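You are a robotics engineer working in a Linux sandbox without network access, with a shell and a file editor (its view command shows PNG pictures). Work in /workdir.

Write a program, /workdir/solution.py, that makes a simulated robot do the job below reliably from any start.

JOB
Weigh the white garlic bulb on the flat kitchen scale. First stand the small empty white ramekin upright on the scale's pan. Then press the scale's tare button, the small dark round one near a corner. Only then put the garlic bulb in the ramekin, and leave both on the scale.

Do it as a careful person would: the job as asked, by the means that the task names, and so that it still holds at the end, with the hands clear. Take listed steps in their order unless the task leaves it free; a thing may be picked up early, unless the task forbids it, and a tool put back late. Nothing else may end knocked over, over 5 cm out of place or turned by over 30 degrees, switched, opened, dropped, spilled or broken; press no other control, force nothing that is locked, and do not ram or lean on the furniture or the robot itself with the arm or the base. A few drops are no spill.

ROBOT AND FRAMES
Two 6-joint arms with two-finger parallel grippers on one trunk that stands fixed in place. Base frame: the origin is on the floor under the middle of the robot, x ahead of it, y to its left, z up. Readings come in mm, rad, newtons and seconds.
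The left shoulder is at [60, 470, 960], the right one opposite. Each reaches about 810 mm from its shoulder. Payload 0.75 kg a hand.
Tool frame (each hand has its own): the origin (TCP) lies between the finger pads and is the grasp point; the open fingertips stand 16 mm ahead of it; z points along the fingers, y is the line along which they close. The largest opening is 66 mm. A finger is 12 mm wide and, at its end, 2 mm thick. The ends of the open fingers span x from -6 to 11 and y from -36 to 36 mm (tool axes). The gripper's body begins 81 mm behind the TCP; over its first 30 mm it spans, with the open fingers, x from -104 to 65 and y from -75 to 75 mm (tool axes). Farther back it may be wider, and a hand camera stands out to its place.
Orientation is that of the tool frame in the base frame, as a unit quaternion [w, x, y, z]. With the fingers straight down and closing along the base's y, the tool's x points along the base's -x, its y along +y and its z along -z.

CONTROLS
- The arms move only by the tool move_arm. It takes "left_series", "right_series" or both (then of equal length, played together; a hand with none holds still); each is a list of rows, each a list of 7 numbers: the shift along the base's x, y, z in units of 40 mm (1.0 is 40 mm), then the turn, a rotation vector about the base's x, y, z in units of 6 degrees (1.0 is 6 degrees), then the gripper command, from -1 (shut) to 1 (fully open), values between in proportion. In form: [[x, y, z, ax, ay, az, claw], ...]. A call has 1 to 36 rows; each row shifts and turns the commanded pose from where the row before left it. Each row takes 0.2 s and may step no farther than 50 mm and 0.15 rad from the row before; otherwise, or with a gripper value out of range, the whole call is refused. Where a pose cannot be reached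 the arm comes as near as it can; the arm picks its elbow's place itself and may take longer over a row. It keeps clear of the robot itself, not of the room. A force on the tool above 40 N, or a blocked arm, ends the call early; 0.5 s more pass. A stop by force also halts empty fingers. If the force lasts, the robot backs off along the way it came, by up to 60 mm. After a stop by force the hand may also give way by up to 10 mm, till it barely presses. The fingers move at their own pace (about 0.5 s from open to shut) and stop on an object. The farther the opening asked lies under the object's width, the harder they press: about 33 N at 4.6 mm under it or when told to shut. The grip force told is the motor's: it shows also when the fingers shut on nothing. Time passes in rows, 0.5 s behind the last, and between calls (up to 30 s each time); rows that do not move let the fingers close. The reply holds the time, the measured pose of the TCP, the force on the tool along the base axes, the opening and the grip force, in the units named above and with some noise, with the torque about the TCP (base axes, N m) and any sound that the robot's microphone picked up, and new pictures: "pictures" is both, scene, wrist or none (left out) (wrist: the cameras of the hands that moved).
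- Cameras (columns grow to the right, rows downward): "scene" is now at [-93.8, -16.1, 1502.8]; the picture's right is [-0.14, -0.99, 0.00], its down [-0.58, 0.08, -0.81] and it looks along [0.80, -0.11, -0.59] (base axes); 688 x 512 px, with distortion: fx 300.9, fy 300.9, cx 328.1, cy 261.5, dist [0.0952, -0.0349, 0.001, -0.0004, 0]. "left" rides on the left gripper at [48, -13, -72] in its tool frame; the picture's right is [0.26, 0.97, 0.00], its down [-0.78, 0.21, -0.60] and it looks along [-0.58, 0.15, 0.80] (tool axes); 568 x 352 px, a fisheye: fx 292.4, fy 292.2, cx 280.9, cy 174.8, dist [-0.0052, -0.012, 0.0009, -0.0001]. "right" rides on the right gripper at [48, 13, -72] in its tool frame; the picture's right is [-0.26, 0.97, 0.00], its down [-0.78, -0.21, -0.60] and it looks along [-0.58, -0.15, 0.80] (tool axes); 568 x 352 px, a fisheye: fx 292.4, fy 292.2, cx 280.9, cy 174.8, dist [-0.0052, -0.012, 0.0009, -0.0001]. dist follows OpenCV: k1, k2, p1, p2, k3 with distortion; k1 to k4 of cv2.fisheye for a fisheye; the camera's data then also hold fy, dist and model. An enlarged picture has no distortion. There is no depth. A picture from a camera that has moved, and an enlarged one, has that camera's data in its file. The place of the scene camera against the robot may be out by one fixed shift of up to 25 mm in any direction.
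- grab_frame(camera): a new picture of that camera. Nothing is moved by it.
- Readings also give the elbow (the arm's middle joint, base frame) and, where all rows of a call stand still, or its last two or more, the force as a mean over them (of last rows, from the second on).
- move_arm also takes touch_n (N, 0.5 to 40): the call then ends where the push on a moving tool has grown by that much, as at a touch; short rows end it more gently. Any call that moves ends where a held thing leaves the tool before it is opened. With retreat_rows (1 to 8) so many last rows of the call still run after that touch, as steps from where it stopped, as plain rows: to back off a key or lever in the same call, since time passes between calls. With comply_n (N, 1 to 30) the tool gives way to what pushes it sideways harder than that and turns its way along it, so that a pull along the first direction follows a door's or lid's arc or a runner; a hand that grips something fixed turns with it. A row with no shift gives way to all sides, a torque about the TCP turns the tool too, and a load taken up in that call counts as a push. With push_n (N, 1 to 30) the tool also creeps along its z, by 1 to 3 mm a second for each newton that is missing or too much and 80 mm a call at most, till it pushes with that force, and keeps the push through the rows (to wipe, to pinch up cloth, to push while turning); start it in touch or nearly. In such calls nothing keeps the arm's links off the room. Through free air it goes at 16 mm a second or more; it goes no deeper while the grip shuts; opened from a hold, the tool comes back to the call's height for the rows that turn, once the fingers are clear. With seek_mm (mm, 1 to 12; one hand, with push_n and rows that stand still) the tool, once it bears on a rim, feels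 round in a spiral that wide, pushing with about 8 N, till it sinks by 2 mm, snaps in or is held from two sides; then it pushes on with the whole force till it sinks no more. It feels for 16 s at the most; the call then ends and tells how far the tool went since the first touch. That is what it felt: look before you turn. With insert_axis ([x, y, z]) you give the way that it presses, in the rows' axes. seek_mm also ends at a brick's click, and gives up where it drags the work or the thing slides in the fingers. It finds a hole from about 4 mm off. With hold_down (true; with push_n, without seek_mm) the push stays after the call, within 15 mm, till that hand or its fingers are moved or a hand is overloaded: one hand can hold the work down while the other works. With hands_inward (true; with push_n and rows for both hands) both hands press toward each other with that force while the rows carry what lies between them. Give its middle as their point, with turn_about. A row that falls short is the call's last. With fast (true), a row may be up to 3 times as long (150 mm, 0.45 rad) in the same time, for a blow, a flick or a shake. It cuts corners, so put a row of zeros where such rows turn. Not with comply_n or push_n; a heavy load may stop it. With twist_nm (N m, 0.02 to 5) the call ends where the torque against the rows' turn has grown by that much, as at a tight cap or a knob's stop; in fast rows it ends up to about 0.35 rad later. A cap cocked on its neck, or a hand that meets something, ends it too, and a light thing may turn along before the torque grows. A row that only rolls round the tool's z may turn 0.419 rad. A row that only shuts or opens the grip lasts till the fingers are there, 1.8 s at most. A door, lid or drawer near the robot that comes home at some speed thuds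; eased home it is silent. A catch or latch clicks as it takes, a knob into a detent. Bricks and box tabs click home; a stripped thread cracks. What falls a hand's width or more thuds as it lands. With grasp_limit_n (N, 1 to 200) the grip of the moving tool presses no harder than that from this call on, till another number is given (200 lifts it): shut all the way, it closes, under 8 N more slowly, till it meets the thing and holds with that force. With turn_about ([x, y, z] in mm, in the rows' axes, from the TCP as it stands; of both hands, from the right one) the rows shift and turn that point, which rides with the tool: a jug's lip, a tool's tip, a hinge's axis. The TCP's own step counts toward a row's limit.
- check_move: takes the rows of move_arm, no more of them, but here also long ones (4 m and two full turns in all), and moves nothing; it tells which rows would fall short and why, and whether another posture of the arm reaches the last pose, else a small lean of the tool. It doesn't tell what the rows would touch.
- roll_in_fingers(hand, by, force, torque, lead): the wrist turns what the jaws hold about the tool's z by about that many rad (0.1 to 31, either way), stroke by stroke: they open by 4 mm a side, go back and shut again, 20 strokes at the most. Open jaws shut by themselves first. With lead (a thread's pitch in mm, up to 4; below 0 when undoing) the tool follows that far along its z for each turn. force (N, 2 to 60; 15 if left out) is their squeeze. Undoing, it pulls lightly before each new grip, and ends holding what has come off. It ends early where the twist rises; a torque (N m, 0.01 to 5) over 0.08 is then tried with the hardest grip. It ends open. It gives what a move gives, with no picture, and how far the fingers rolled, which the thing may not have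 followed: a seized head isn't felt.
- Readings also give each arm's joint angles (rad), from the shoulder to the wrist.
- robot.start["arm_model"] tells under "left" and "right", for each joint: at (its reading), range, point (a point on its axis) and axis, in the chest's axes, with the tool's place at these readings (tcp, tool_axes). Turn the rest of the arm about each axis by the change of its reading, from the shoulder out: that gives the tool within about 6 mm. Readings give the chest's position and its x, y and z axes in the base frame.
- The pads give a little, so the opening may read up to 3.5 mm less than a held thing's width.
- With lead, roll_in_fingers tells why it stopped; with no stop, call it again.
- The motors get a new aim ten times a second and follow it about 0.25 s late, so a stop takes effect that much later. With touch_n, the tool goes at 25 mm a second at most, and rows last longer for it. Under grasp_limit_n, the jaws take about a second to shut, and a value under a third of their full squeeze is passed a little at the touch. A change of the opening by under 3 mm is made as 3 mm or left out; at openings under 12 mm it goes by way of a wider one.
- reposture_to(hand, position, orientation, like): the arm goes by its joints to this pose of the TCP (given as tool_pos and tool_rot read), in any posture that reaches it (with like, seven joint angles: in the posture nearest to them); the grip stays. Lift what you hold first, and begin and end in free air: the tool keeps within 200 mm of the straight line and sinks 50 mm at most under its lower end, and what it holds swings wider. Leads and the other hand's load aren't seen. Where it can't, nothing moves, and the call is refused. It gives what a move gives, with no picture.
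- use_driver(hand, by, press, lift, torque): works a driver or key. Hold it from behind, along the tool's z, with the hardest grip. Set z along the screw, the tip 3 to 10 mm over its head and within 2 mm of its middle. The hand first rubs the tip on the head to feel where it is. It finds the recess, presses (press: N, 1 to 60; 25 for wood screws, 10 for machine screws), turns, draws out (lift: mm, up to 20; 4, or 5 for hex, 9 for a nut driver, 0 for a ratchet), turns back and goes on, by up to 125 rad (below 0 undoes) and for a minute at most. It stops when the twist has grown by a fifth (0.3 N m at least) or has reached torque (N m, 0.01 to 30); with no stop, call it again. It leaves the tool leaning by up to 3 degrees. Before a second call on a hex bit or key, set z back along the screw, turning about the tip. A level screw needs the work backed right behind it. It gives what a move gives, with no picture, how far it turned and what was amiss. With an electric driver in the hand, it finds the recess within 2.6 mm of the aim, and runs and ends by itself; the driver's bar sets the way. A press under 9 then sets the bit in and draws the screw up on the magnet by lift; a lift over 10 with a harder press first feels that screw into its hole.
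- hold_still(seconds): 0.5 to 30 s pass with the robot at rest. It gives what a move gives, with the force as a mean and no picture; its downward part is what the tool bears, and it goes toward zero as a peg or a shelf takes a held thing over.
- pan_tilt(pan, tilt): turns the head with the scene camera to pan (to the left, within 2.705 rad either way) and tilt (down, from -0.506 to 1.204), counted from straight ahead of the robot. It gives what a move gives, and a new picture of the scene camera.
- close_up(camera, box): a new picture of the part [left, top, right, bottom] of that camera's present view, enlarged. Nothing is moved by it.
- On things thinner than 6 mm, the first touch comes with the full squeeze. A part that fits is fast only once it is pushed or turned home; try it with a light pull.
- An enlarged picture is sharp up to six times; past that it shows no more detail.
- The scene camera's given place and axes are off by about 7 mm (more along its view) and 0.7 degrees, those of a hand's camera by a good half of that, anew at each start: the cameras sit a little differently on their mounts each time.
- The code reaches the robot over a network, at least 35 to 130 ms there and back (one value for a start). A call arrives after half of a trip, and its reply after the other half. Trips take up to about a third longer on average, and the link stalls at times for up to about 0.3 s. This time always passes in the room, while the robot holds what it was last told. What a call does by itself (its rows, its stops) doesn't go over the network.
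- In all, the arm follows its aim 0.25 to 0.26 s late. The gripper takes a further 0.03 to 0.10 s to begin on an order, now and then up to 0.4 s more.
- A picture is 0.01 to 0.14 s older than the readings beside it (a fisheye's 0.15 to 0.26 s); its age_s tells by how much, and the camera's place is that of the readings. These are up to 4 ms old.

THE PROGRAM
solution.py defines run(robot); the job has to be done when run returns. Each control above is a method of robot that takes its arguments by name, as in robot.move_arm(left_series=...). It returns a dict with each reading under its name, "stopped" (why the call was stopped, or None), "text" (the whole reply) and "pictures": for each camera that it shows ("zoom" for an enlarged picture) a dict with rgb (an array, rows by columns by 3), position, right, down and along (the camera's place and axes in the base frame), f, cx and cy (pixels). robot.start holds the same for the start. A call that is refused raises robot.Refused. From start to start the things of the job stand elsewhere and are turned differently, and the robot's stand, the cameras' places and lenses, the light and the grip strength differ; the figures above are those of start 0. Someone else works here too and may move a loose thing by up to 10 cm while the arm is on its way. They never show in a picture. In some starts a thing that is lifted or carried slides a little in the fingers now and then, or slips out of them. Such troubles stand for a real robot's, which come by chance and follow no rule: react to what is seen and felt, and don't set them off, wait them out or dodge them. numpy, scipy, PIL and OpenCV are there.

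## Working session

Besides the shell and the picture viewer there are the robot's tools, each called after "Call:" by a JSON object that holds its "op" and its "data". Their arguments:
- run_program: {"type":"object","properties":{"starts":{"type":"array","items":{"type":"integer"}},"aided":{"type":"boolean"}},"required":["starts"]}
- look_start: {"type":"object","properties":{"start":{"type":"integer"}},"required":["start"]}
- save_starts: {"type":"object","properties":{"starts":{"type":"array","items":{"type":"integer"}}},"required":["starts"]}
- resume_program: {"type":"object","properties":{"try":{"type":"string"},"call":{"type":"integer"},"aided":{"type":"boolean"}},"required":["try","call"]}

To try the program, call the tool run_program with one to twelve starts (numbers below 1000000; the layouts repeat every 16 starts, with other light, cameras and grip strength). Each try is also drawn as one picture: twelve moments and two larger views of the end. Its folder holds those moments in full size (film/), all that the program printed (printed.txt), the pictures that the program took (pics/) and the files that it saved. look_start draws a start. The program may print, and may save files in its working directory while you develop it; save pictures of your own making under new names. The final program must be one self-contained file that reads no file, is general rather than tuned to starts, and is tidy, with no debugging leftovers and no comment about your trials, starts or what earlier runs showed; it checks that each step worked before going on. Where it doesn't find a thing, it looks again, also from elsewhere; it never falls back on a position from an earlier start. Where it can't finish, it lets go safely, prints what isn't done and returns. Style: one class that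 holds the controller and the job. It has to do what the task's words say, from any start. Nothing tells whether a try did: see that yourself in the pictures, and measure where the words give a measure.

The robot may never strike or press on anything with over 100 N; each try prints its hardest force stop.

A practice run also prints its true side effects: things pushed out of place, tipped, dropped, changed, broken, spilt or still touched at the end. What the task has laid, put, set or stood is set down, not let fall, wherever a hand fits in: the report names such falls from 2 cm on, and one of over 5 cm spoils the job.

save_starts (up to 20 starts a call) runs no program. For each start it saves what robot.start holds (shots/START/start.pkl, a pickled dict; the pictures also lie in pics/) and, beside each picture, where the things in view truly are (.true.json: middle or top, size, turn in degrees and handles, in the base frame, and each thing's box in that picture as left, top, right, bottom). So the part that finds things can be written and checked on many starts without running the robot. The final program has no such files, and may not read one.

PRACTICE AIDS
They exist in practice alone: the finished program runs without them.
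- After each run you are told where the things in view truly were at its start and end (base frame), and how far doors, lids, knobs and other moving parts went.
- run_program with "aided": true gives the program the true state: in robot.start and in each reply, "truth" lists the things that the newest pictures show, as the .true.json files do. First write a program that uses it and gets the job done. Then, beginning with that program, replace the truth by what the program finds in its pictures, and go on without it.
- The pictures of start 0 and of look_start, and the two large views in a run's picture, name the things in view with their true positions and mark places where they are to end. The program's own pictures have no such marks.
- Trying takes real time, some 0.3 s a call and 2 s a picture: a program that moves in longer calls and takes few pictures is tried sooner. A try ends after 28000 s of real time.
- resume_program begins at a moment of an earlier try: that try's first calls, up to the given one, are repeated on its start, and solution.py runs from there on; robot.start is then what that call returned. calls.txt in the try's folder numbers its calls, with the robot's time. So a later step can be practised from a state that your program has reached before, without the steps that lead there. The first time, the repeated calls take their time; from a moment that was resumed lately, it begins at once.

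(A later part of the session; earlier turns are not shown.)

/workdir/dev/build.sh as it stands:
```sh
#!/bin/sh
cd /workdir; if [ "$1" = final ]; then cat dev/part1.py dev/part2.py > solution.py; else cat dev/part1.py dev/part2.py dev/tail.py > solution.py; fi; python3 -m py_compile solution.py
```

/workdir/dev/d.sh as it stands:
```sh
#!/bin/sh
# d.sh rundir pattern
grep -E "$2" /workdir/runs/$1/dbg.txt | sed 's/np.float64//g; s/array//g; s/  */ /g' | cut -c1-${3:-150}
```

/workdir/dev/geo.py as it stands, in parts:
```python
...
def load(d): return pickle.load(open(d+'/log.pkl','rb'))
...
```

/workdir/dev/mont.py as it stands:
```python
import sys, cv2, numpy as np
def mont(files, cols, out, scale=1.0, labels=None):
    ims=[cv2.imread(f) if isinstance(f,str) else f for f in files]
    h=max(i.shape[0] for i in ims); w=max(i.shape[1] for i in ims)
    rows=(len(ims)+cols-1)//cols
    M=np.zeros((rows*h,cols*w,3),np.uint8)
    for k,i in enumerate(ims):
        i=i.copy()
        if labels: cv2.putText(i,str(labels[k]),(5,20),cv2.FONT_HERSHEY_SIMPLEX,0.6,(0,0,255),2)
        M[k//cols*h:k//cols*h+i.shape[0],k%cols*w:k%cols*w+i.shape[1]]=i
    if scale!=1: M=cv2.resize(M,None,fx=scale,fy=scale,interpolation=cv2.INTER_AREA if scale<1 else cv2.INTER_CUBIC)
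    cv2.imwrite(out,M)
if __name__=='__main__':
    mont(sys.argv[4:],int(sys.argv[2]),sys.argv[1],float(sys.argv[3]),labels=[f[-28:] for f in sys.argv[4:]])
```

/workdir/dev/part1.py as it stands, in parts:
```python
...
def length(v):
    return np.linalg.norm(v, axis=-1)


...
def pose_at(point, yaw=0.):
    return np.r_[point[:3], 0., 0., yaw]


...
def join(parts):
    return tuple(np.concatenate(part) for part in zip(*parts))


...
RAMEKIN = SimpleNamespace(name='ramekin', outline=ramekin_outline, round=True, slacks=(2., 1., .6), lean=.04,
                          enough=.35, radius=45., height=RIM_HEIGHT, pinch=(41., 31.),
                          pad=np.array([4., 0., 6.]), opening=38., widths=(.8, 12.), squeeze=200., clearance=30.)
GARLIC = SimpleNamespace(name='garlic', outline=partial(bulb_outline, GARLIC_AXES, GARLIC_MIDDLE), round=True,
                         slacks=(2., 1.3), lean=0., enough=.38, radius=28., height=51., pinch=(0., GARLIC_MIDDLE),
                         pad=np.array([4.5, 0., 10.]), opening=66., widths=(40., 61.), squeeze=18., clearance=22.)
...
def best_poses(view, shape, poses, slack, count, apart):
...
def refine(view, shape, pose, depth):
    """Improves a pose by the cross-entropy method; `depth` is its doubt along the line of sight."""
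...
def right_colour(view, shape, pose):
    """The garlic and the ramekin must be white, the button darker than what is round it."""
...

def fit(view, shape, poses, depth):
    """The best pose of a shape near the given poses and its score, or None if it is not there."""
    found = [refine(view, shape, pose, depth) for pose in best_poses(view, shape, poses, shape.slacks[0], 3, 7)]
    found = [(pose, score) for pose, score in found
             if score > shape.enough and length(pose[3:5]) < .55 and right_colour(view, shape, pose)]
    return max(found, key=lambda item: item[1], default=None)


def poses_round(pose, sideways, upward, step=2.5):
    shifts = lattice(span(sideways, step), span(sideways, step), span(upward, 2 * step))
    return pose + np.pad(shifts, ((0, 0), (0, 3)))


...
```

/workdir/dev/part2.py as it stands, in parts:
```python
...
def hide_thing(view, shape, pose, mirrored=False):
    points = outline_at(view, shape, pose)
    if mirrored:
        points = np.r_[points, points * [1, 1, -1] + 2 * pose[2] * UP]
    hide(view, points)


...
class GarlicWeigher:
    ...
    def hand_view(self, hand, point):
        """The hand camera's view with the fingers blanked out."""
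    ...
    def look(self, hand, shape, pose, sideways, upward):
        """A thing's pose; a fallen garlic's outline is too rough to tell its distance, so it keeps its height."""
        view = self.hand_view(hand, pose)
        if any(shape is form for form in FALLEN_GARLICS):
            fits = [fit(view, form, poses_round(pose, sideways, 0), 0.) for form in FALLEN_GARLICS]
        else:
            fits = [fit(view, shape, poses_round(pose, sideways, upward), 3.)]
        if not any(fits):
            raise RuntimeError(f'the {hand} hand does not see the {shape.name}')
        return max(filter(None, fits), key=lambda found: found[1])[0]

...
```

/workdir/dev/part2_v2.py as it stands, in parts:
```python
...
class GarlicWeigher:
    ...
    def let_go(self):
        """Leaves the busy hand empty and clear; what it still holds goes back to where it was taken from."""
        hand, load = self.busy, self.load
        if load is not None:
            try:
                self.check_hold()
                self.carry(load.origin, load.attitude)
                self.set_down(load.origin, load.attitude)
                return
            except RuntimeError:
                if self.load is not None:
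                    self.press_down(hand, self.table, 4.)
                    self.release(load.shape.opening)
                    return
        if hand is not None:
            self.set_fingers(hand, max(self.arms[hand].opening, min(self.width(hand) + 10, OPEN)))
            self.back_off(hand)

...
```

Call:
{"op": "run_program", "data": {"starts": [57,62,65,66,67], "aided": true}}

```text
start 57: the program ran to its end; ended at 163 s after 146 calls; force stops 0; side effects: none; picture: runs/018_start57/film.png
truly, at the start (base frame, mm): ramekin middle [394.0, -181.0, 923.0], turned -7.0 degrees; kitchen scale pan top [452.0, 120.0, 918.0], turned 90.0 degrees; kitchen scale tare button middle [556.0, 175.0, 919.0], slid to -0.0 (shut 0.0, open 2.0); garlic bulb middle [576.0, -170.0, 926.0], turned -171.0 degrees; kitchen scale middle [470.0, 120.0, 909.0], turned 90.0 degrees; tomato middle [430.0, -300.0, 925.0], turned 90.0 degrees
truly, at the end (base frame, mm): ramekin middle [449.0, 122.0, 941.0], turned 37.0 degrees; kitchen scale pan top [452.0, 120.0, 918.0], turned 90.0 degrees; kitchen scale tare button middle [556.0, 175.0, 919.0], slid to -0.0 (shut 0.0, open 2.0); garlic bulb middle [455.0, 134.0, 953.0], turned -175.0 degrees; dough ball middle [462.0, 551.0, 919.0]; tomato middle [430.0, -300.0, 925.0], turned 90.0 degrees; dough ball middle [575.0, 479.0, 922.0]; baking tray middle [613.0, 518.0, 913.0], turned 139.0 degrees; dough ball middle [556.0, 653.0, 918.0]; dough ball middle [667.0, 381.0, 917.0]; dough ball middle [669.0, 571.0, 918.0]; kitchen scale middle [470.0, 120.0, 909.0], turned 90.0 degrees
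truly, parts that move: kitchen scale tare button slides from 0 (shut) to 2 (open) mm: -0 at the start, -0 to 2 on the way, -0 at the end
Trouble: test drop at 0.83 entering True.
Done.

start 62: the program ran to its end; ended at 527 s after 508 calls; force stops 0; side effects: garlic on the floor; picture: runs/018_start62/film.png
truly, at the start (base frame, mm): ramekin middle [424.0, -79.0, 923.0], turned -72.0 degrees; kitchen scale pan top [452.0, 120.0, 918.0], turned 90.0 degrees; kitchen scale tare button middle [556.0, 175.0, 919.0], slid to -0.0 (shut 0.0, open 2.0); garlic bulb middle [525.0, -192.0, 926.0], turned -161.0 degrees; kitchen scale middle [470.0, 120.0, 909.0], turned 90.0 degrees; tomato middle [430.0, -300.0, 925.0], turned 90.0 degrees
truly, at the end (base frame, mm): ramekin middle [448.0, 119.0, 941.0], turned -9.0 degrees; kitchen scale pan top [452.0, 120.0, 918.0], turned 90.0 degrees; kitchen scale tare button middle [556.0, 175.0, 919.0], slid to -0.0 (shut 0.0, open 2.0); garlic bulb middle [-520.0, -1146.0, 16.0], turned 161.0 degrees; dough ball middle [462.0, 551.0, 919.0]; tomato middle [430.0, -300.0, 925.0], turned 90.0 degrees; dough ball middle [575.0, 479.0, 922.0]; baking tray middle [613.0, 518.0, 913.0], turned 139.0 degrees; dough ball middle [556.0, 653.0, 918.0]; dough ball middle [667.0, 381.0, 917.0]; dough ball middle [669.0, 571.0, 918.0]; kitchen scale middle [470.0, 120.0, 909.0], turned 90.0 degrees
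truly, parts that move: kitchen scale tare button slides from 0 (shut) to 2 (open) mm: -0 at the start, -0 to 2 on the way, -0 at the end
Trouble: the left hand does not see the ramekin.
Trouble: test drop at 0.70 entering True.
Trouble: the garlic is nowhere to be seen.
Trouble: the garlic is nowhere to be seen.
Trouble: the garlic is nowhere to be seen.
Trouble: the garlic is nowhere to be seen.
Trouble: the garlic is nowhere to be seen.
Trouble: the garlic is nowhere to be seen.
Trouble: the garlic is nowhere to be seen.
Not done: putting the garlic in the ramekin and what follows.

start 65: the program ran to its end; ended at 282 s after 229 calls; force stops 0; side effects: none; picture: runs/018_start65/film.png
truly, at the start (base frame, mm): ramekin middle [341.0, -94.0, 923.0], turned -138.0 degrees; kitchen scale pan top [352.0, 120.0, 918.0], turned 90.0 degrees; kitchen scale tare button middle [456.0, 175.0, 919.0], slid to -0.0 (shut 0.0, open 2.0); garlic bulb middle [395.0, -203.0, 926.0], turned -164.0 degrees; kitchen scale middle [370.0, 120.0, 909.0], turned 90.0 degrees; tomato middle [330.0, -300.0, 925.0], turned 90.0 degrees; serving spoon middle [619.0, 1.0, 955.0], turned 93.0 degrees; flour bowl middle [615.0, 46.0, 940.0], turned 90.0 degrees; basil sprig middle [673.0, -144.0, 986.0], turned 88.0 degrees; basil sprig middle [677.0, -194.0, 995.0], turned 89.0 degrees
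truly, at the end (base frame, mm): ramekin middle [351.0, 121.0, 941.0], turned -97.0 degrees; kitchen scale pan top [352.0, 120.0, 918.0], turned 90.0 degrees; kitchen scale tare button middle [456.0, 175.0, 919.0], slid to -0.0 (shut 0.0, open 2.0); garlic bulb middle [361.0, 51.0, 944.0], turned -136.0 degrees; dough ball middle [362.0, 551.0, 919.0]; dough ball middle [475.0, 479.0, 922.0]; tomato middle [330.0, -300.0, 925.0], turned 90.0 degrees; baking tray middle [513.0, 518.0, 913.0], turned 139.0 degrees; dough ball middle [456.0, 653.0, 918.0]; dough ball middle [567.0, 381.0, 917.0]; dough ball middle [569.0, 571.0, 918.0]; dough ball middle [665.0, 479.0, 917.0]; kitchen scale middle [370.0, 120.0, 909.0], turned 90.0 degrees
truly, parts that move: kitchen scale tare button slides from 0 (shut) to 2 (open) mm: -0 at the start, -0 to 2 on the way, -0 at the end
Trouble: test drop at 0.79 entering True.
Trouble: the garlic has moved.
Trouble: the garlic has moved.
Trouble: the garlic has moved.
Trouble: the garlic has moved.
Trouble: the garlic has moved.
Trouble: the garlic has moved.
Trouble: the garlic has moved.
Not done: putting the garlic in the ramekin and what follows.

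start 66: the program ran to its end; ended at 441 s after 401 calls; force stops 0; side effects: none; picture: runs/018_start66/film.png
truly, at the start (base frame, mm): ramekin middle [352.0, -69.0, 923.0], turned 179.0 degrees; kitchen scale pan top [402.0, 120.0, 918.0], turned 90.0 degrees; kitchen scale tare button middle [506.0, 175.0, 919.0], slid to -0.0 (shut 0.0, open 2.0); garlic bulb middle [466.0, -188.0, 926.0], turned -135.0 degrees; kitchen scale middle [420.0, 120.0, 909.0], turned 90.0 degrees; tomato middle [380.0, -300.0, 925.0], turned 90.0 degrees; serving spoon middle [669.0, 1.0, 955.0], turned 93.0 degrees
truly, at the end (base frame, mm): ramekin middle [392.0, 122.0, 941.0], turned -156.0 degrees; kitchen scale pan top [402.0, 120.0, 918.0], turned 90.0 degrees; kitchen scale tare button middle [506.0, 175.0, 919.0], slid to -0.0 (shut 0.0, open 2.0); garlic bulb middle [377.0, 131.0, 946.0], turned 155.0 degrees; tomato middle [380.0, -300.0, 925.0], turned 90.0 degrees; dough ball middle [412.0, 551.0, 919.0]; dough ball middle [525.0, 479.0, 922.0]; baking tray middle [563.0, 518.0, 913.0], turned 139.0 degrees; dough ball middle [506.0, 653.0, 918.0]; dough ball middle [617.0, 381.0, 917.0]; dough ball middle [619.0, 571.0, 918.0]; kitchen scale middle [420.0, 120.0, 909.0], turned 90.0 degrees
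truly, parts that move: kitchen scale tare button slides from 0 (shut) to 2 (open) mm: -0 at the start, -0 to 2 on the way, -0 at the end
Trouble: the left hand does not see the ramekin.
Trouble: test drop at 0.70 entering True.
Trouble: the garlic is nowhere to be seen.
Trouble: the garlic is nowhere to be seen.
Trouble: the garlic is nowhere to be seen.
Trouble: the garlic is nowhere to be seen.
Done.

start 67: the program ran to its end; ended at 257 s after 226 calls; force stops 0; side effects: none; picture: runs/018_start67/film.png
truly, at the start (base frame, mm): ramekin middle [444.0, -24.0, 923.0], turned 58.0 degrees; kitchen scale pan top [402.0, 170.0, 918.0], turned 90.0 degrees; kitchen scale tare button middle [506.0, 225.0, 919.0], slid to -0.0 (shut 0.0, open 2.0); garlic bulb middle [440.0, -135.0, 926.0], turned 109.0 degrees; kitchen scale middle [420.0, 170.0, 909.0], turned 90.0 degrees; tomato middle [380.0, -250.0, 925.0], turned 90.0 degrees; serving spoon middle [669.0, 51.0, 955.0], turned 93.0 degrees
truly, at the end (base frame, mm): ramekin middle [382.0, 173.0, 941.0], turned 114.0 degrees; kitchen scale pan top [402.0, 170.0, 918.0], turned 90.0 degrees; kitchen scale tare button middle [506.0, 225.0, 919.0], slid to -0.0 (shut 0.0, open 2.0); garlic bulb middle [389.0, 176.0, 942.0], turned -168.0 degrees; dough ball middle [412.0, 601.0, 919.0]; dough ball middle [525.0, 529.0, 922.0]; tomato middle [380.0, -250.0, 925.0], turned 90.0 degrees; baking tray middle [563.0, 568.0, 913.0], turned 139.0 degrees; dough ball middle [617.0, 431.0, 917.0]; kitchen scale middle [420.0, 170.0, 909.0], turned 90.0 degrees; dough ball middle [506.0, 703.0, 918.0]; dough ball middle [619.0, 621.0, 918.0]
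truly, parts that move: kitchen scale tare button slides from 0 (shut) to 2 (open) mm: -0 at the start, -0 to 2 on the way, -0 at the end
Trouble: the left hand does not see the ramekin.
Trouble: test drop at 0.71 entering True.
Trouble: the left hand does not see the garlic.
Trouble: the left hand does not see the garlic.
Done.
```

```bash
cd /workdir; F() { sed 's/np.float64//g; s/array//g; s/  */ /g; s/lean\[[^]]*\]//; s/\.0\b//g; s/RuntimeError: //' | cut -c1-120; }; awk '/test drop/{f=1} f' runs/018_start65/dbg.txt | grep -E 'SURVEY|PICKED|HOVER|LETGO|fit garlic hand|TRUTH' | F | head -13; awk '/test drop/{f=1} f' runs/018_start65/dbg.txt | grep PLAN | head -1 | F;  echo; awk '/test drop/{f=1} f' runs/018_start67/dbg.txt | grep -E 'SURVEY|PICKED|HOVER|LETGO|TRUTH' | F | head -10; echo;  awk '/test drop/{f=1} f' runs/018_start66/dbg.txt | grep -E 'SURVEY|PICKED|HOVER|TRUTH' | F | head -10
```

```text
101 LETGO test drop at 0.79 entering True
103 TRUTH at release [('r', [351, 121, 941], 0), ('g', [361, 51, 944], 0)]
112 SURVEY t 132.7 [375. 101.2 900.2] [355.6 102.1 918.2] [0. 0.] [366.6 32.7 918.2] False 1587
115 fit garlic hand [345. 119.5 992.3] d[-8.3 67.1 78. ]  0.86
116 HOVER shift [-21.7 86. 74.2]
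118 fit garlic hand [343.9 134.6 974. ] d[ -1.1 15.2 -18.3]  1.00
118 LETGO the garlic has moved
120 TRUTH at release [('r', [351, 121, 941], 0), ('g', [361, 51, 944], 0)]
129 SURVEY t 152.3 [374.3 101.1 901.5] [354.4 102.3 919.5] [0. 0.] [365.7 32.5 919.5] False 1573
132 fit garlic hand [347.6 125.2 991.8] d[-4.7 73. 76.1]  0.72
133 HOVER shift [-17.9 91.7 72.3]
135 fit garlic hand [351. 137.2 968.8] d[ 3.4 12.1 -23. ]  0.98
135 LETGO the garlic has moved
112 PLAN garlic [([366.6, 32.7, 918.2]), ([355.6, 102.1, 925.5])] ('left', (4.1), 1, [(-70, 10), (-51, 15)])

120 LETGO test drop at 0.71 entering True
122 TRUTH at release [('r', [384, 172, 941], 0), ('g', [360, 29, 916], 135)]
141 SURVEY t 144.7 [404. 167.5 908.8] [367.6 169.8 926.8] [0. 0.] [336.3 30.6 908.8] False 1993
145 HOVER shift [ 9.6 4.8 -16.1]
147 LETGO the left hand does not see the garlic
149 TRUTH at release [('r', [384, 172, 941], 0), ('g', [360, 29, 916], 135)]
158 SURVEY t 177.3 [404.7 166.4 908.8] [368.3 168.1 926.8] [0. 0.] [341.8 26.6 908.8] False 1429
162 HOVER shift [ 17.2 -4.1 -16.1]
166 LETGO the left hand does not see the garlic
168 TRUTH at release [('r', [384, 172, 941], 0), ('g', [360, 29, 916], 135)]

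123 TRUTH at release [('r', [395, 120, 941], 0), ('g', [369, -52, 920], 120)]
348 SURVEY t 364 [426.1 119.3 897.4] [401.4 120. 915.4] [0. 0.] [385.6 -61.8 897.4] False 3137
352 HOVER shift [ 5.7 21.2 -4.2]
362 PICKED [ 2.6 20.2 -4.2] 54 15.5
375 TRUTH at release [('r', [395, 120, 941], 0), ('g', [381, 126, 956], 107)]
401 SURVEY t 429.2 [425.4 120.1 897.6] [399.9 121.9 915.6] [0. 0.] [396.7 128.4 922.9] True 2039
```

```bash
cd /workdir; python3 - <<'E'
p=open('dev/part1.py').read()
old=p[p.index("def fit(view"):p.index("def poses_round")]
new='''def fit(view, shape, poses, depth):
    """The best pose of a shape near the given poses and its score, or None if it is not there."""
    found = [refine(view, shape, pose, depth) for pose in best_poses(view, shape, poses, shape.slacks[0], 3, 7)]
    found = [(pose, score) for pose, score in found
             if score > shape.enough and length(poses[:, :3] - pose[:3]).min() < 15 and length(pose[3:5]) < .55
             and right_colour(view, shape, pose)]
    return max(found, key=lambda item: item[1], default=None)


'''
p=p.replace(old,new); open('dev/part1.py','w').write(p)
q=open('dev/part2.py').read()
a='''        view = self.hand_view(hand, pose)
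        if any(shape is form'''
assert a in q
q=q.replace(a,'''        view = self.hand_view(hand, pose)
        if shape.name == GARLIC.name:
            hide_thing(view, RAMEKIN, pose_at(self.scene.ramekin[:3] + self.shift))
        if any(shape is form''')
open('dev/part2.py','w').write(q)
E
dev/build.sh; cp dev/part1.py dev/part1_v4.py; cp dev/part2.py dev/part2_v4.py
```

```text
(no output)
```

Call:
{"op": "run_program", "data": {"starts": [68,69,70,71,72,73,74,75], "aided": true}}

```text
start 68: the program ran to its end; ended at 192 s after 167 calls; force stops 0; side effects: none; picture: runs/019_start68/film.png
truly, at the start (base frame, mm): ramekin middle [432.0, -133.0, 923.0], turned 0.0 degrees; kitchen scale pan top [452.0, 70.0, 918.0], turned 90.0 degrees; kitchen scale tare button middle [556.0, 125.0, 919.0], slid to -0.0 (shut 0.0, open 2.0); garlic bulb middle [387.0, -251.0, 926.0], turned 106.0 degrees; kitchen scale middle [470.0, 70.0, 909.0], turned 90.0 degrees; tomato middle [430.0, -350.0, 925.0], turned 90.0 degrees
truly, at the end (base frame, mm): ramekin middle [447.0, 71.0, 941.0], turned 40.0 degrees; kitchen scale pan top [452.0, 70.0, 918.0], turned 90.0 degrees; kitchen scale tare button middle [556.0, 125.0, 919.0], slid to -0.0 (shut 0.0, open 2.0); garlic bulb middle [441.0, 76.0, 952.0], turned -153.0 degrees; tomato middle [430.0, -350.0, 925.0], turned 90.0 degrees; dough ball middle [462.0, 501.0, 919.0]; dough ball middle [575.0, 429.0, 922.0]; dough ball middle [556.0, 603.0, 918.0]; baking tray middle [613.0, 468.0, 913.0], turned 139.0 degrees; dough ball middle [669.0, 521.0, 918.0]; dough ball middle [667.0, 331.0, 917.0]
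truly, parts that move: kitchen scale tare button slides from 0 (shut) to 2 (open) mm: -0 at the start, -0 to 2 on the way, -0 at the end
Trouble: the left hand does not see the ramekin.
Done.

start 69: the program ran to its end; ended at 118 s after 106 calls; force stops 0; side effects: none; picture: runs/019_start69/film.png
truly, at the start (base frame, mm): ramekin middle [368.0, -171.0, 923.0], turned 136.0 degrees; kitchen scale pan top [402.0, 70.0, 918.0], turned 90.0 degrees; kitchen scale tare button middle [506.0, 125.0, 919.0], slid to -0.0 (shut 0.0, open 2.0); garlic bulb middle [459.0, -304.0, 926.0], turned 97.0 degrees; tomato middle [380.0, -350.0, 925.0], turned 90.0 degrees; dough ball middle [412.0, 501.0, 919.0]; dough ball middle [525.0, 429.0, 922.0]; dough ball middle [506.0, 603.0, 918.0]; baking tray middle [563.0, 468.0, 913.0], turned 139.0 degrees; kitchen scale middle [420.0, 70.0, 909.0], turned 90.0 degrees; dough ball middle [619.0, 521.0, 918.0]; dough ball middle [617.0, 331.0, 917.0]; serving spoon middle [669.0, -49.0, 955.0], turned 93.0 degrees
truly, at the end (base frame, mm): ramekin middle [397.0, 67.0, 941.0], turned 167.0 degrees; kitchen scale pan top [402.0, 70.0, 918.0], turned 90.0 degrees; kitchen scale tare button middle [506.0, 125.0, 919.0], slid to -0.0 (shut 0.0, open 2.0); garlic bulb middle [400.0, 73.0, 952.0], turned 139.0 degrees; tomato middle [380.0, -350.0, 925.0], turned 90.0 degrees; dough ball middle [412.0, 501.0, 919.0]; dough ball middle [525.0, 429.0, 922.0]; dough ball middle [506.0, 603.0, 918.0]; baking tray middle [563.0, 468.0, 913.0], turned 139.0 degrees; dough ball middle [619.0, 521.0, 918.0]; dough ball middle [617.0, 331.0, 917.0]
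truly, parts that move: kitchen scale tare button slides from 0 (shut) to 2 (open) mm: -0 at the start, -0 to 2 on the way, -0 at the end
Trouble: the right hand does not see the ramekin.
Done.

start 70: the program ran to its end; ended at 144 s after 130 calls; force stops 0; side effects: none; picture: runs/019_start70/film.png
truly, at the start (base frame, mm): ramekin middle [436.0, -52.0, 923.0], turned 32.0 degrees; kitchen scale pan top [452.0, 120.0, 918.0], turned 90.0 degrees; kitchen scale tare button middle [556.0, 175.0, 919.0], slid to -0.0 (shut 0.0, open 2.0); garlic bulb middle [472.0, -169.0, 926.0], turned -74.0 degrees; kitchen scale middle [470.0, 120.0, 909.0], turned 90.0 degrees; tomato middle [430.0, -300.0, 925.0], turned 90.0 degrees
truly, at the end (base frame, mm): ramekin middle [438.0, 130.0, 941.0], turned 73.0 degrees; kitchen scale pan top [452.0, 120.0, 918.0], turned 90.0 degrees; kitchen scale tare button middle [556.0, 175.0, 919.0], slid to -0.0 (shut 0.0, open 2.0); garlic bulb middle [439.0, 130.0, 952.0], turned -48.0 degrees; dough ball middle [462.0, 551.0, 919.0]; tomato middle [430.0, -300.0, 925.0], turned 90.0 degrees; dough ball middle [575.0, 479.0, 922.0]; baking tray middle [613.0, 518.0, 913.0], turned 139.0 degrees; dough ball middle [556.0, 653.0, 918.0]; dough ball middle [667.0, 381.0, 917.0]; dough ball middle [669.0, 571.0, 918.0]; kitchen scale middle [470.0, 120.0, 909.0], turned 90.0 degrees
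truly, parts that move: kitchen scale tare button slides from 0 (shut) to 2 (open) mm: -0 at the start, -0 to 2 on the way, -0 at the end
Done.

start 71: the program ran to its end; ended at 106 s after 96 calls; force stops 0; side effects: none; picture: runs/019_start71/film.png
truly, at the start (base frame, mm): ramekin middle [484.0, -111.0, 923.0], turned -98.0 degrees; kitchen scale pan top [402.0, 70.0, 918.0], turned 90.0 degrees; kitchen scale tare button middle [506.0, 125.0, 919.0], slid to -0.0 (shut 0.0, open 2.0); garlic bulb middle [383.0, -160.0, 926.0], turned 99.0 degrees; kitchen scale middle [420.0, 70.0, 909.0], turned 90.0 degrees; tomato middle [380.0, -350.0, 925.0], turned 90.0 degrees
truly, at the end (base frame, mm): ramekin middle [395.0, 66.0, 941.0], turned -87.0 degrees; kitchen scale pan top [402.0, 70.0, 918.0], turned 90.0 degrees; kitchen scale tare button middle [506.0, 125.0, 919.0], slid to -0.0 (shut 0.0, open 2.0); garlic bulb middle [398.0, 73.0, 952.0], turned 113.0 degrees; tomato middle [380.0, -350.0, 925.0], turned 90.0 degrees; dough ball middle [412.0, 501.0, 919.0]; dough ball middle [525.0, 429.0, 922.0]; dough ball middle [506.0, 603.0, 918.0]; baking tray middle [563.0, 468.0, 913.0], turned 139.0 degrees; dough ball middle [619.0, 521.0, 918.0]; dough ball middle [617.0, 331.0, 917.0]
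truly, parts that move: kitchen scale tare button slides from 0 (shut) to 2 (open) mm: -0 at the start, -0 to 2 on the way, -0 at the end
Done.

start 72: the program ran to its end; ended at 126 s after 111 calls; force stops 0; side effects: none; picture: runs/019_start72/film.png
truly, at the start (base frame, mm): ramekin middle [522.0, -90.0, 923.0], turned 89.0 degrees; kitchen scale pan top [452.0, 70.0, 918.0], turned 90.0 degrees; kitchen scale tare button middle [556.0, 125.0, 919.0], slid to -0.0 (shut 0.0, open 2.0); garlic bulb middle [516.0, -259.0, 926.0], turned 151.0 degrees; kitchen scale middle [470.0, 70.0, 909.0], turned 90.0 degrees; tomato middle [430.0, -350.0, 925.0], turned 90.0 degrees
truly, at the end (base frame, mm): ramekin middle [445.0, 79.0, 941.0], turned 157.0 degrees; kitchen scale pan top [452.0, 70.0, 918.0], turned 90.0 degrees; kitchen scale tare button middle [556.0, 125.0, 919.0], slid to -0.0 (shut 0.0, open 2.0); garlic bulb middle [449.0, 86.0, 952.0], turned -159.0 degrees; tomato middle [430.0, -350.0, 925.0], turned 90.0 degrees; dough ball middle [462.0, 501.0, 919.0]; dough ball middle [575.0, 429.0, 922.0]; dough ball middle [556.0, 603.0, 918.0]; baking tray middle [613.0, 468.0, 913.0], turned 139.0 degrees; dough ball middle [669.0, 521.0, 918.0]; dough ball middle [667.0, 331.0, 917.0]
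truly, parts that move: kitchen scale tare button slides from 0 (shut) to 2 (open) mm: -0 at the start, -0 to 2 on the way, -0 at the end
Trouble: the right hand does not see the ramekin.
Done.

start 73: the program ran to its end; ended at 167 s after 152 calls; force stops 0; side effects: none; picture: runs/019_start73/film.png
truly, at the start (base frame, mm): ramekin middle [394.0, -181.0, 923.0], turned -7.0 degrees; kitchen scale pan top [452.0, 120.0, 918.0], turned 90.0 degrees; kitchen scale tare button middle [556.0, 175.0, 919.0], slid to -0.0 (shut 0.0, open 2.0); garlic bulb middle [576.0, -170.0, 926.0], turned -171.0 degrees; tomato middle [430.0, -300.0, 925.0], turned 90.0 degrees; kitchen scale middle [470.0, 120.0, 909.0], turned 90.0 degrees
truly, at the end (base frame, mm): ramekin middle [448.0, 122.0, 941.0], turned 37.0 degrees; kitchen scale pan top [452.0, 120.0, 918.0], turned 90.0 degrees; kitchen scale tare button middle [556.0, 175.0, 919.0], slid to -0.0 (shut 0.0, open 2.0); garlic bulb middle [444.0, 124.0, 952.0], turned -127.0 degrees; dough ball middle [462.0, 551.0, 919.0]; tomato middle [430.0, -300.0, 925.0], turned 90.0 degrees; dough ball middle [575.0, 479.0, 922.0]; baking tray middle [613.0, 518.0, 913.0], turned 139.0 degrees; dough ball middle [556.0, 653.0, 918.0]; dough ball middle [667.0, 381.0, 917.0]; dough ball middle [669.0, 571.0, 918.0]; kitchen scale middle [470.0, 120.0, 909.0], turned 90.0 degrees
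truly, parts that move: kitchen scale tare button slides from 0 (shut) to 2 (open) mm: -0 at the start, -0 to 2 on the way, -0 at the end
Done.

start 74: the program ran to its end; ended at 190 s after 167 calls; force stops 0; side effects: none; picture: runs/019_start74/film.png
truly, at the start (base frame, mm): ramekin middle [438.0, -69.0, 923.0], turned 60.0 degrees; kitchen scale pan top [452.0, 120.0, 918.0], turned 90.0 degrees; kitchen scale tare button middle [556.0, 175.0, 919.0], slid to -0.0 (shut 0.0, open 2.0); garlic bulb middle [505.0, -196.0, 926.0], turned -178.0 degrees; kitchen scale middle [470.0, 120.0, 909.0], turned 90.0 degrees; tomato middle [430.0, -300.0, 925.0], turned 90.0 degrees
truly, at the end (base frame, mm): ramekin middle [445.0, 124.0, 941.0], turned 103.0 degrees; kitchen scale pan top [452.0, 120.0, 918.0], turned 90.0 degrees; kitchen scale tare button middle [556.0, 175.0, 919.0], slid to -0.0 (shut 0.0, open 2.0); garlic bulb middle [438.0, 128.0, 952.0], turned -133.0 degrees; dough ball middle [462.0, 551.0, 919.0]; tomato middle [430.0, -300.0, 925.0], turned 90.0 degrees; dough ball middle [575.0, 479.0, 922.0]; baking tray middle [613.0, 518.0, 913.0], turned 139.0 degrees; dough ball middle [556.0, 653.0, 918.0]; dough ball middle [667.0, 381.0, 917.0]; dough ball middle [669.0, 571.0, 918.0]; kitchen scale middle [470.0, 120.0, 909.0], turned 90.0 degrees
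truly, parts that move: kitchen scale tare button slides from 0 (shut) to 2 (open) mm: -0 at the start, -0 to 2 on the way, -0 at the end
Trouble: the ramekin has moved.
Done.

start 75: the program ran to its end; ended at 176 s after 162 calls; force stops 0; side effects: none; picture: runs/019_start75/film.png
truly, at the start (base frame, mm): ramekin middle [413.0, -44.0, 923.0], turned -161.0 degrees; kitchen scale pan top [452.0, 120.0, 918.0], turned 90.0 degrees; kitchen scale tare button middle [556.0, 175.0, 919.0], slid to -0.0 (shut 0.0, open 2.0); garlic bulb middle [413.0, -165.0, 926.0], turned -149.0 degrees; kitchen scale middle [470.0, 120.0, 909.0], turned 90.0 degrees; tomato middle [430.0, -300.0, 925.0], turned 90.0 degrees; dough ball middle [575.0, 479.0, 922.0]
truly, at the end (base frame, mm): ramekin middle [439.0, 121.0, 941.0], turned -115.0 degrees; kitchen scale pan top [452.0, 120.0, 918.0], turned 90.0 degrees; kitchen scale tare button middle [556.0, 175.0, 919.0], slid to -0.0 (shut 0.0, open 2.0); garlic bulb middle [443.0, 118.0, 952.0], turned -129.0 degrees; dough ball middle [462.0, 551.0, 919.0]; tomato middle [430.0, -300.0, 925.0], turned 90.0 degrees; dough ball middle [575.0, 479.0, 922.0]; baking tray middle [613.0, 518.0, 913.0], turned 139.0 degrees; dough ball middle [556.0, 653.0, 918.0]; dough ball middle [667.0, 381.0, 917.0]; dough ball middle [669.0, 571.0, 918.0]; kitchen scale middle [470.0, 120.0, 909.0], turned 90.0 degrees
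truly, parts that move: kitchen scale tare button slides from 0 (shut) to 2 (open) mm: -0 at the start, -0 to 2 on the way, -0 at the end
Trouble: the left hand does not see the ramekin.
Trouble: the left hand does not see the garlic.
Done.
```

```bash
cd /workdir; cat > dev/sum.py <<'E'
import sys, glob, re, pickle, numpy as np
vec=lambda s: np.array([float(x) for x in re.findall(r'-?\d+\.?\d*', s)])
for d in sorted(glob.glob('/workdir/runs/'+sys.argv[1]+'_start*')):
    st,L=pickle.load(open(d+'/log.pkl','rb')); calls=[e for e in L if e[0] not in('fit','joint')]
    def tr(n,name):
        for c in calls[:n][::-1]:
            for t in c[2].get('truth',[]):
                if t['name'].startswith(name): return np.array(t['centre'])
    out=[]; sv=0; k=0
    for ln in open(d+'/dbg.txt'):
        p=ln.split()
        if not p[0].isdigit(): continue
        n=int(p[0])
        if p[1]=='SURVEY': sv=n
        if p[1]=='PLAN' and n==sv and k!=sv: k=sv; out.append(p[2][0].upper())
        if p[1]=='LETGO':
            name='garlic' if 'garlic' in ln else 'ramekin'
            out.append(f'[{n} {" ".join(p[-4:])[-22:]} moved {np.linalg.norm(tr(n+2,name)-tr(sv,name)):.0f}]')
        if p[1]=='PRESSED' and p[2]=='2.0': out.append('in:')
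        if p[1]=='TRUTH' and out[-1]=='in:': v=vec(ln[ln.index('['):]); out.append(f'g{v[6]:.0f}')
        if p[1]=='OPENED': v=vec(ln[ln.index('['):]); out.append(f'w{p[2]}r{v[2]-941:.0f}g{v[6]:.0f}')
    print(d[-2:],' '.join(out))
E
python3 dev/sum.py 019
```

```text
68 R R [45 not see the ramekin moved 63] R T G G in: g966 w52.8r0g966 w61.9r0g952
69 R [17 not see the ramekin moved 52] R T G in: g972 w61.2r0g953
70 R T G G in: g967 w54.9r0g967 w60.6r0g952 w62.4r0g952
71 R T G in: g971 w59.6r0g952 w61.6r0g952
72 R [15 not see the ramekin moved 86] R T G in: g970 w60.0r0g954 w61.6r0g952
73 R R T G G in: g966 w59.2r0g952 w62.2r0g952
74 R [15 the ramekin has moved moved 57] R R T G G in: g957 w52.8r0g958 w61.6r0g952
75 R [18 not see the ramekin moved 0] R T G G [112 not see the garlic moved 0] G in: g960 w54.8r0g960 w62.5r0g952
```

```bash
cd /workdir; F() { sed 's/np.float64//g; s/array//g; s/  */ /g; s/\.0\b//g; s/RuntimeError: //' | cut -c1-120; }; awk '($1>=8 && $1<=18) || ($1>=105 && $1<=112)' runs/019_start75/dbg.txt | grep -E 'fit|TWIST|CAL|PLAN' | F | grep -v garlicF; dev/d.sh 019_start75 'SURVEY' 100| head -2;  python3 dev/vf.py 3 .75 019_start75:16,18,110,112
```

```text
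8 fit garlic head NONE
9 fit garlic head [ 402.5 -144.9 898.4] d[-0.8 -0.2 -0. ] lean[ 0. -0.] 0.76
9 PLAN ramekin [([403.3, -25.3, 898.4]), ([433.2, 142. , 916.4])] ('left', (9.1), -1, [(-100, 15), (-41, 15)])
11 CAL left [-1.6 -0. -4.5]
13 fit ramekin hand [408.4 -49.1 909.1] d[ 5.1 -23.8 10.7] lean[-0.9 -0.8] 0.51
13 TWIST left [ 0.9 0.8 -0.3]
14 fit ramekin head [403.5 -25.1 898.4] d[0.1 0.2 0. ] lean[-0.6 -1.7] 0.65
16 fit ramekin hand [406.2 -48.9 903.7] d[-0.3 -2.2 -3.9] lean[-0.2 0.5] 0.46
18 fit ramekin hand NONE
107 fit garlic hand [415.1 -31.8 905.3] d[-3.4 -2.9 9.1] lean[0. 0.] 0.49
108 fit garlic head [408.1 -7. 900.8] d[-0.1 0.1 0. ] lean[-0. -0.] 0.80
110 fit garlic hand [415.6 -33.3 903. ] d[ 0.5 -1.4 -2.2] lean[0. 0.] 0.46
112 fit garlic hand NONE
9 SURVEY t 4.8 [456.2 142.4 898.4] [403.3 -25.3 898.4] [0. 0.] [ 402.5 -144.9 898.4] False 1533
28 SURVEY t 29.6 [450.6 140.9 902.8] [398.5 -24.5 902.8] [0. 0.] [ 398.4 -143.8 902.8] False 1510
```

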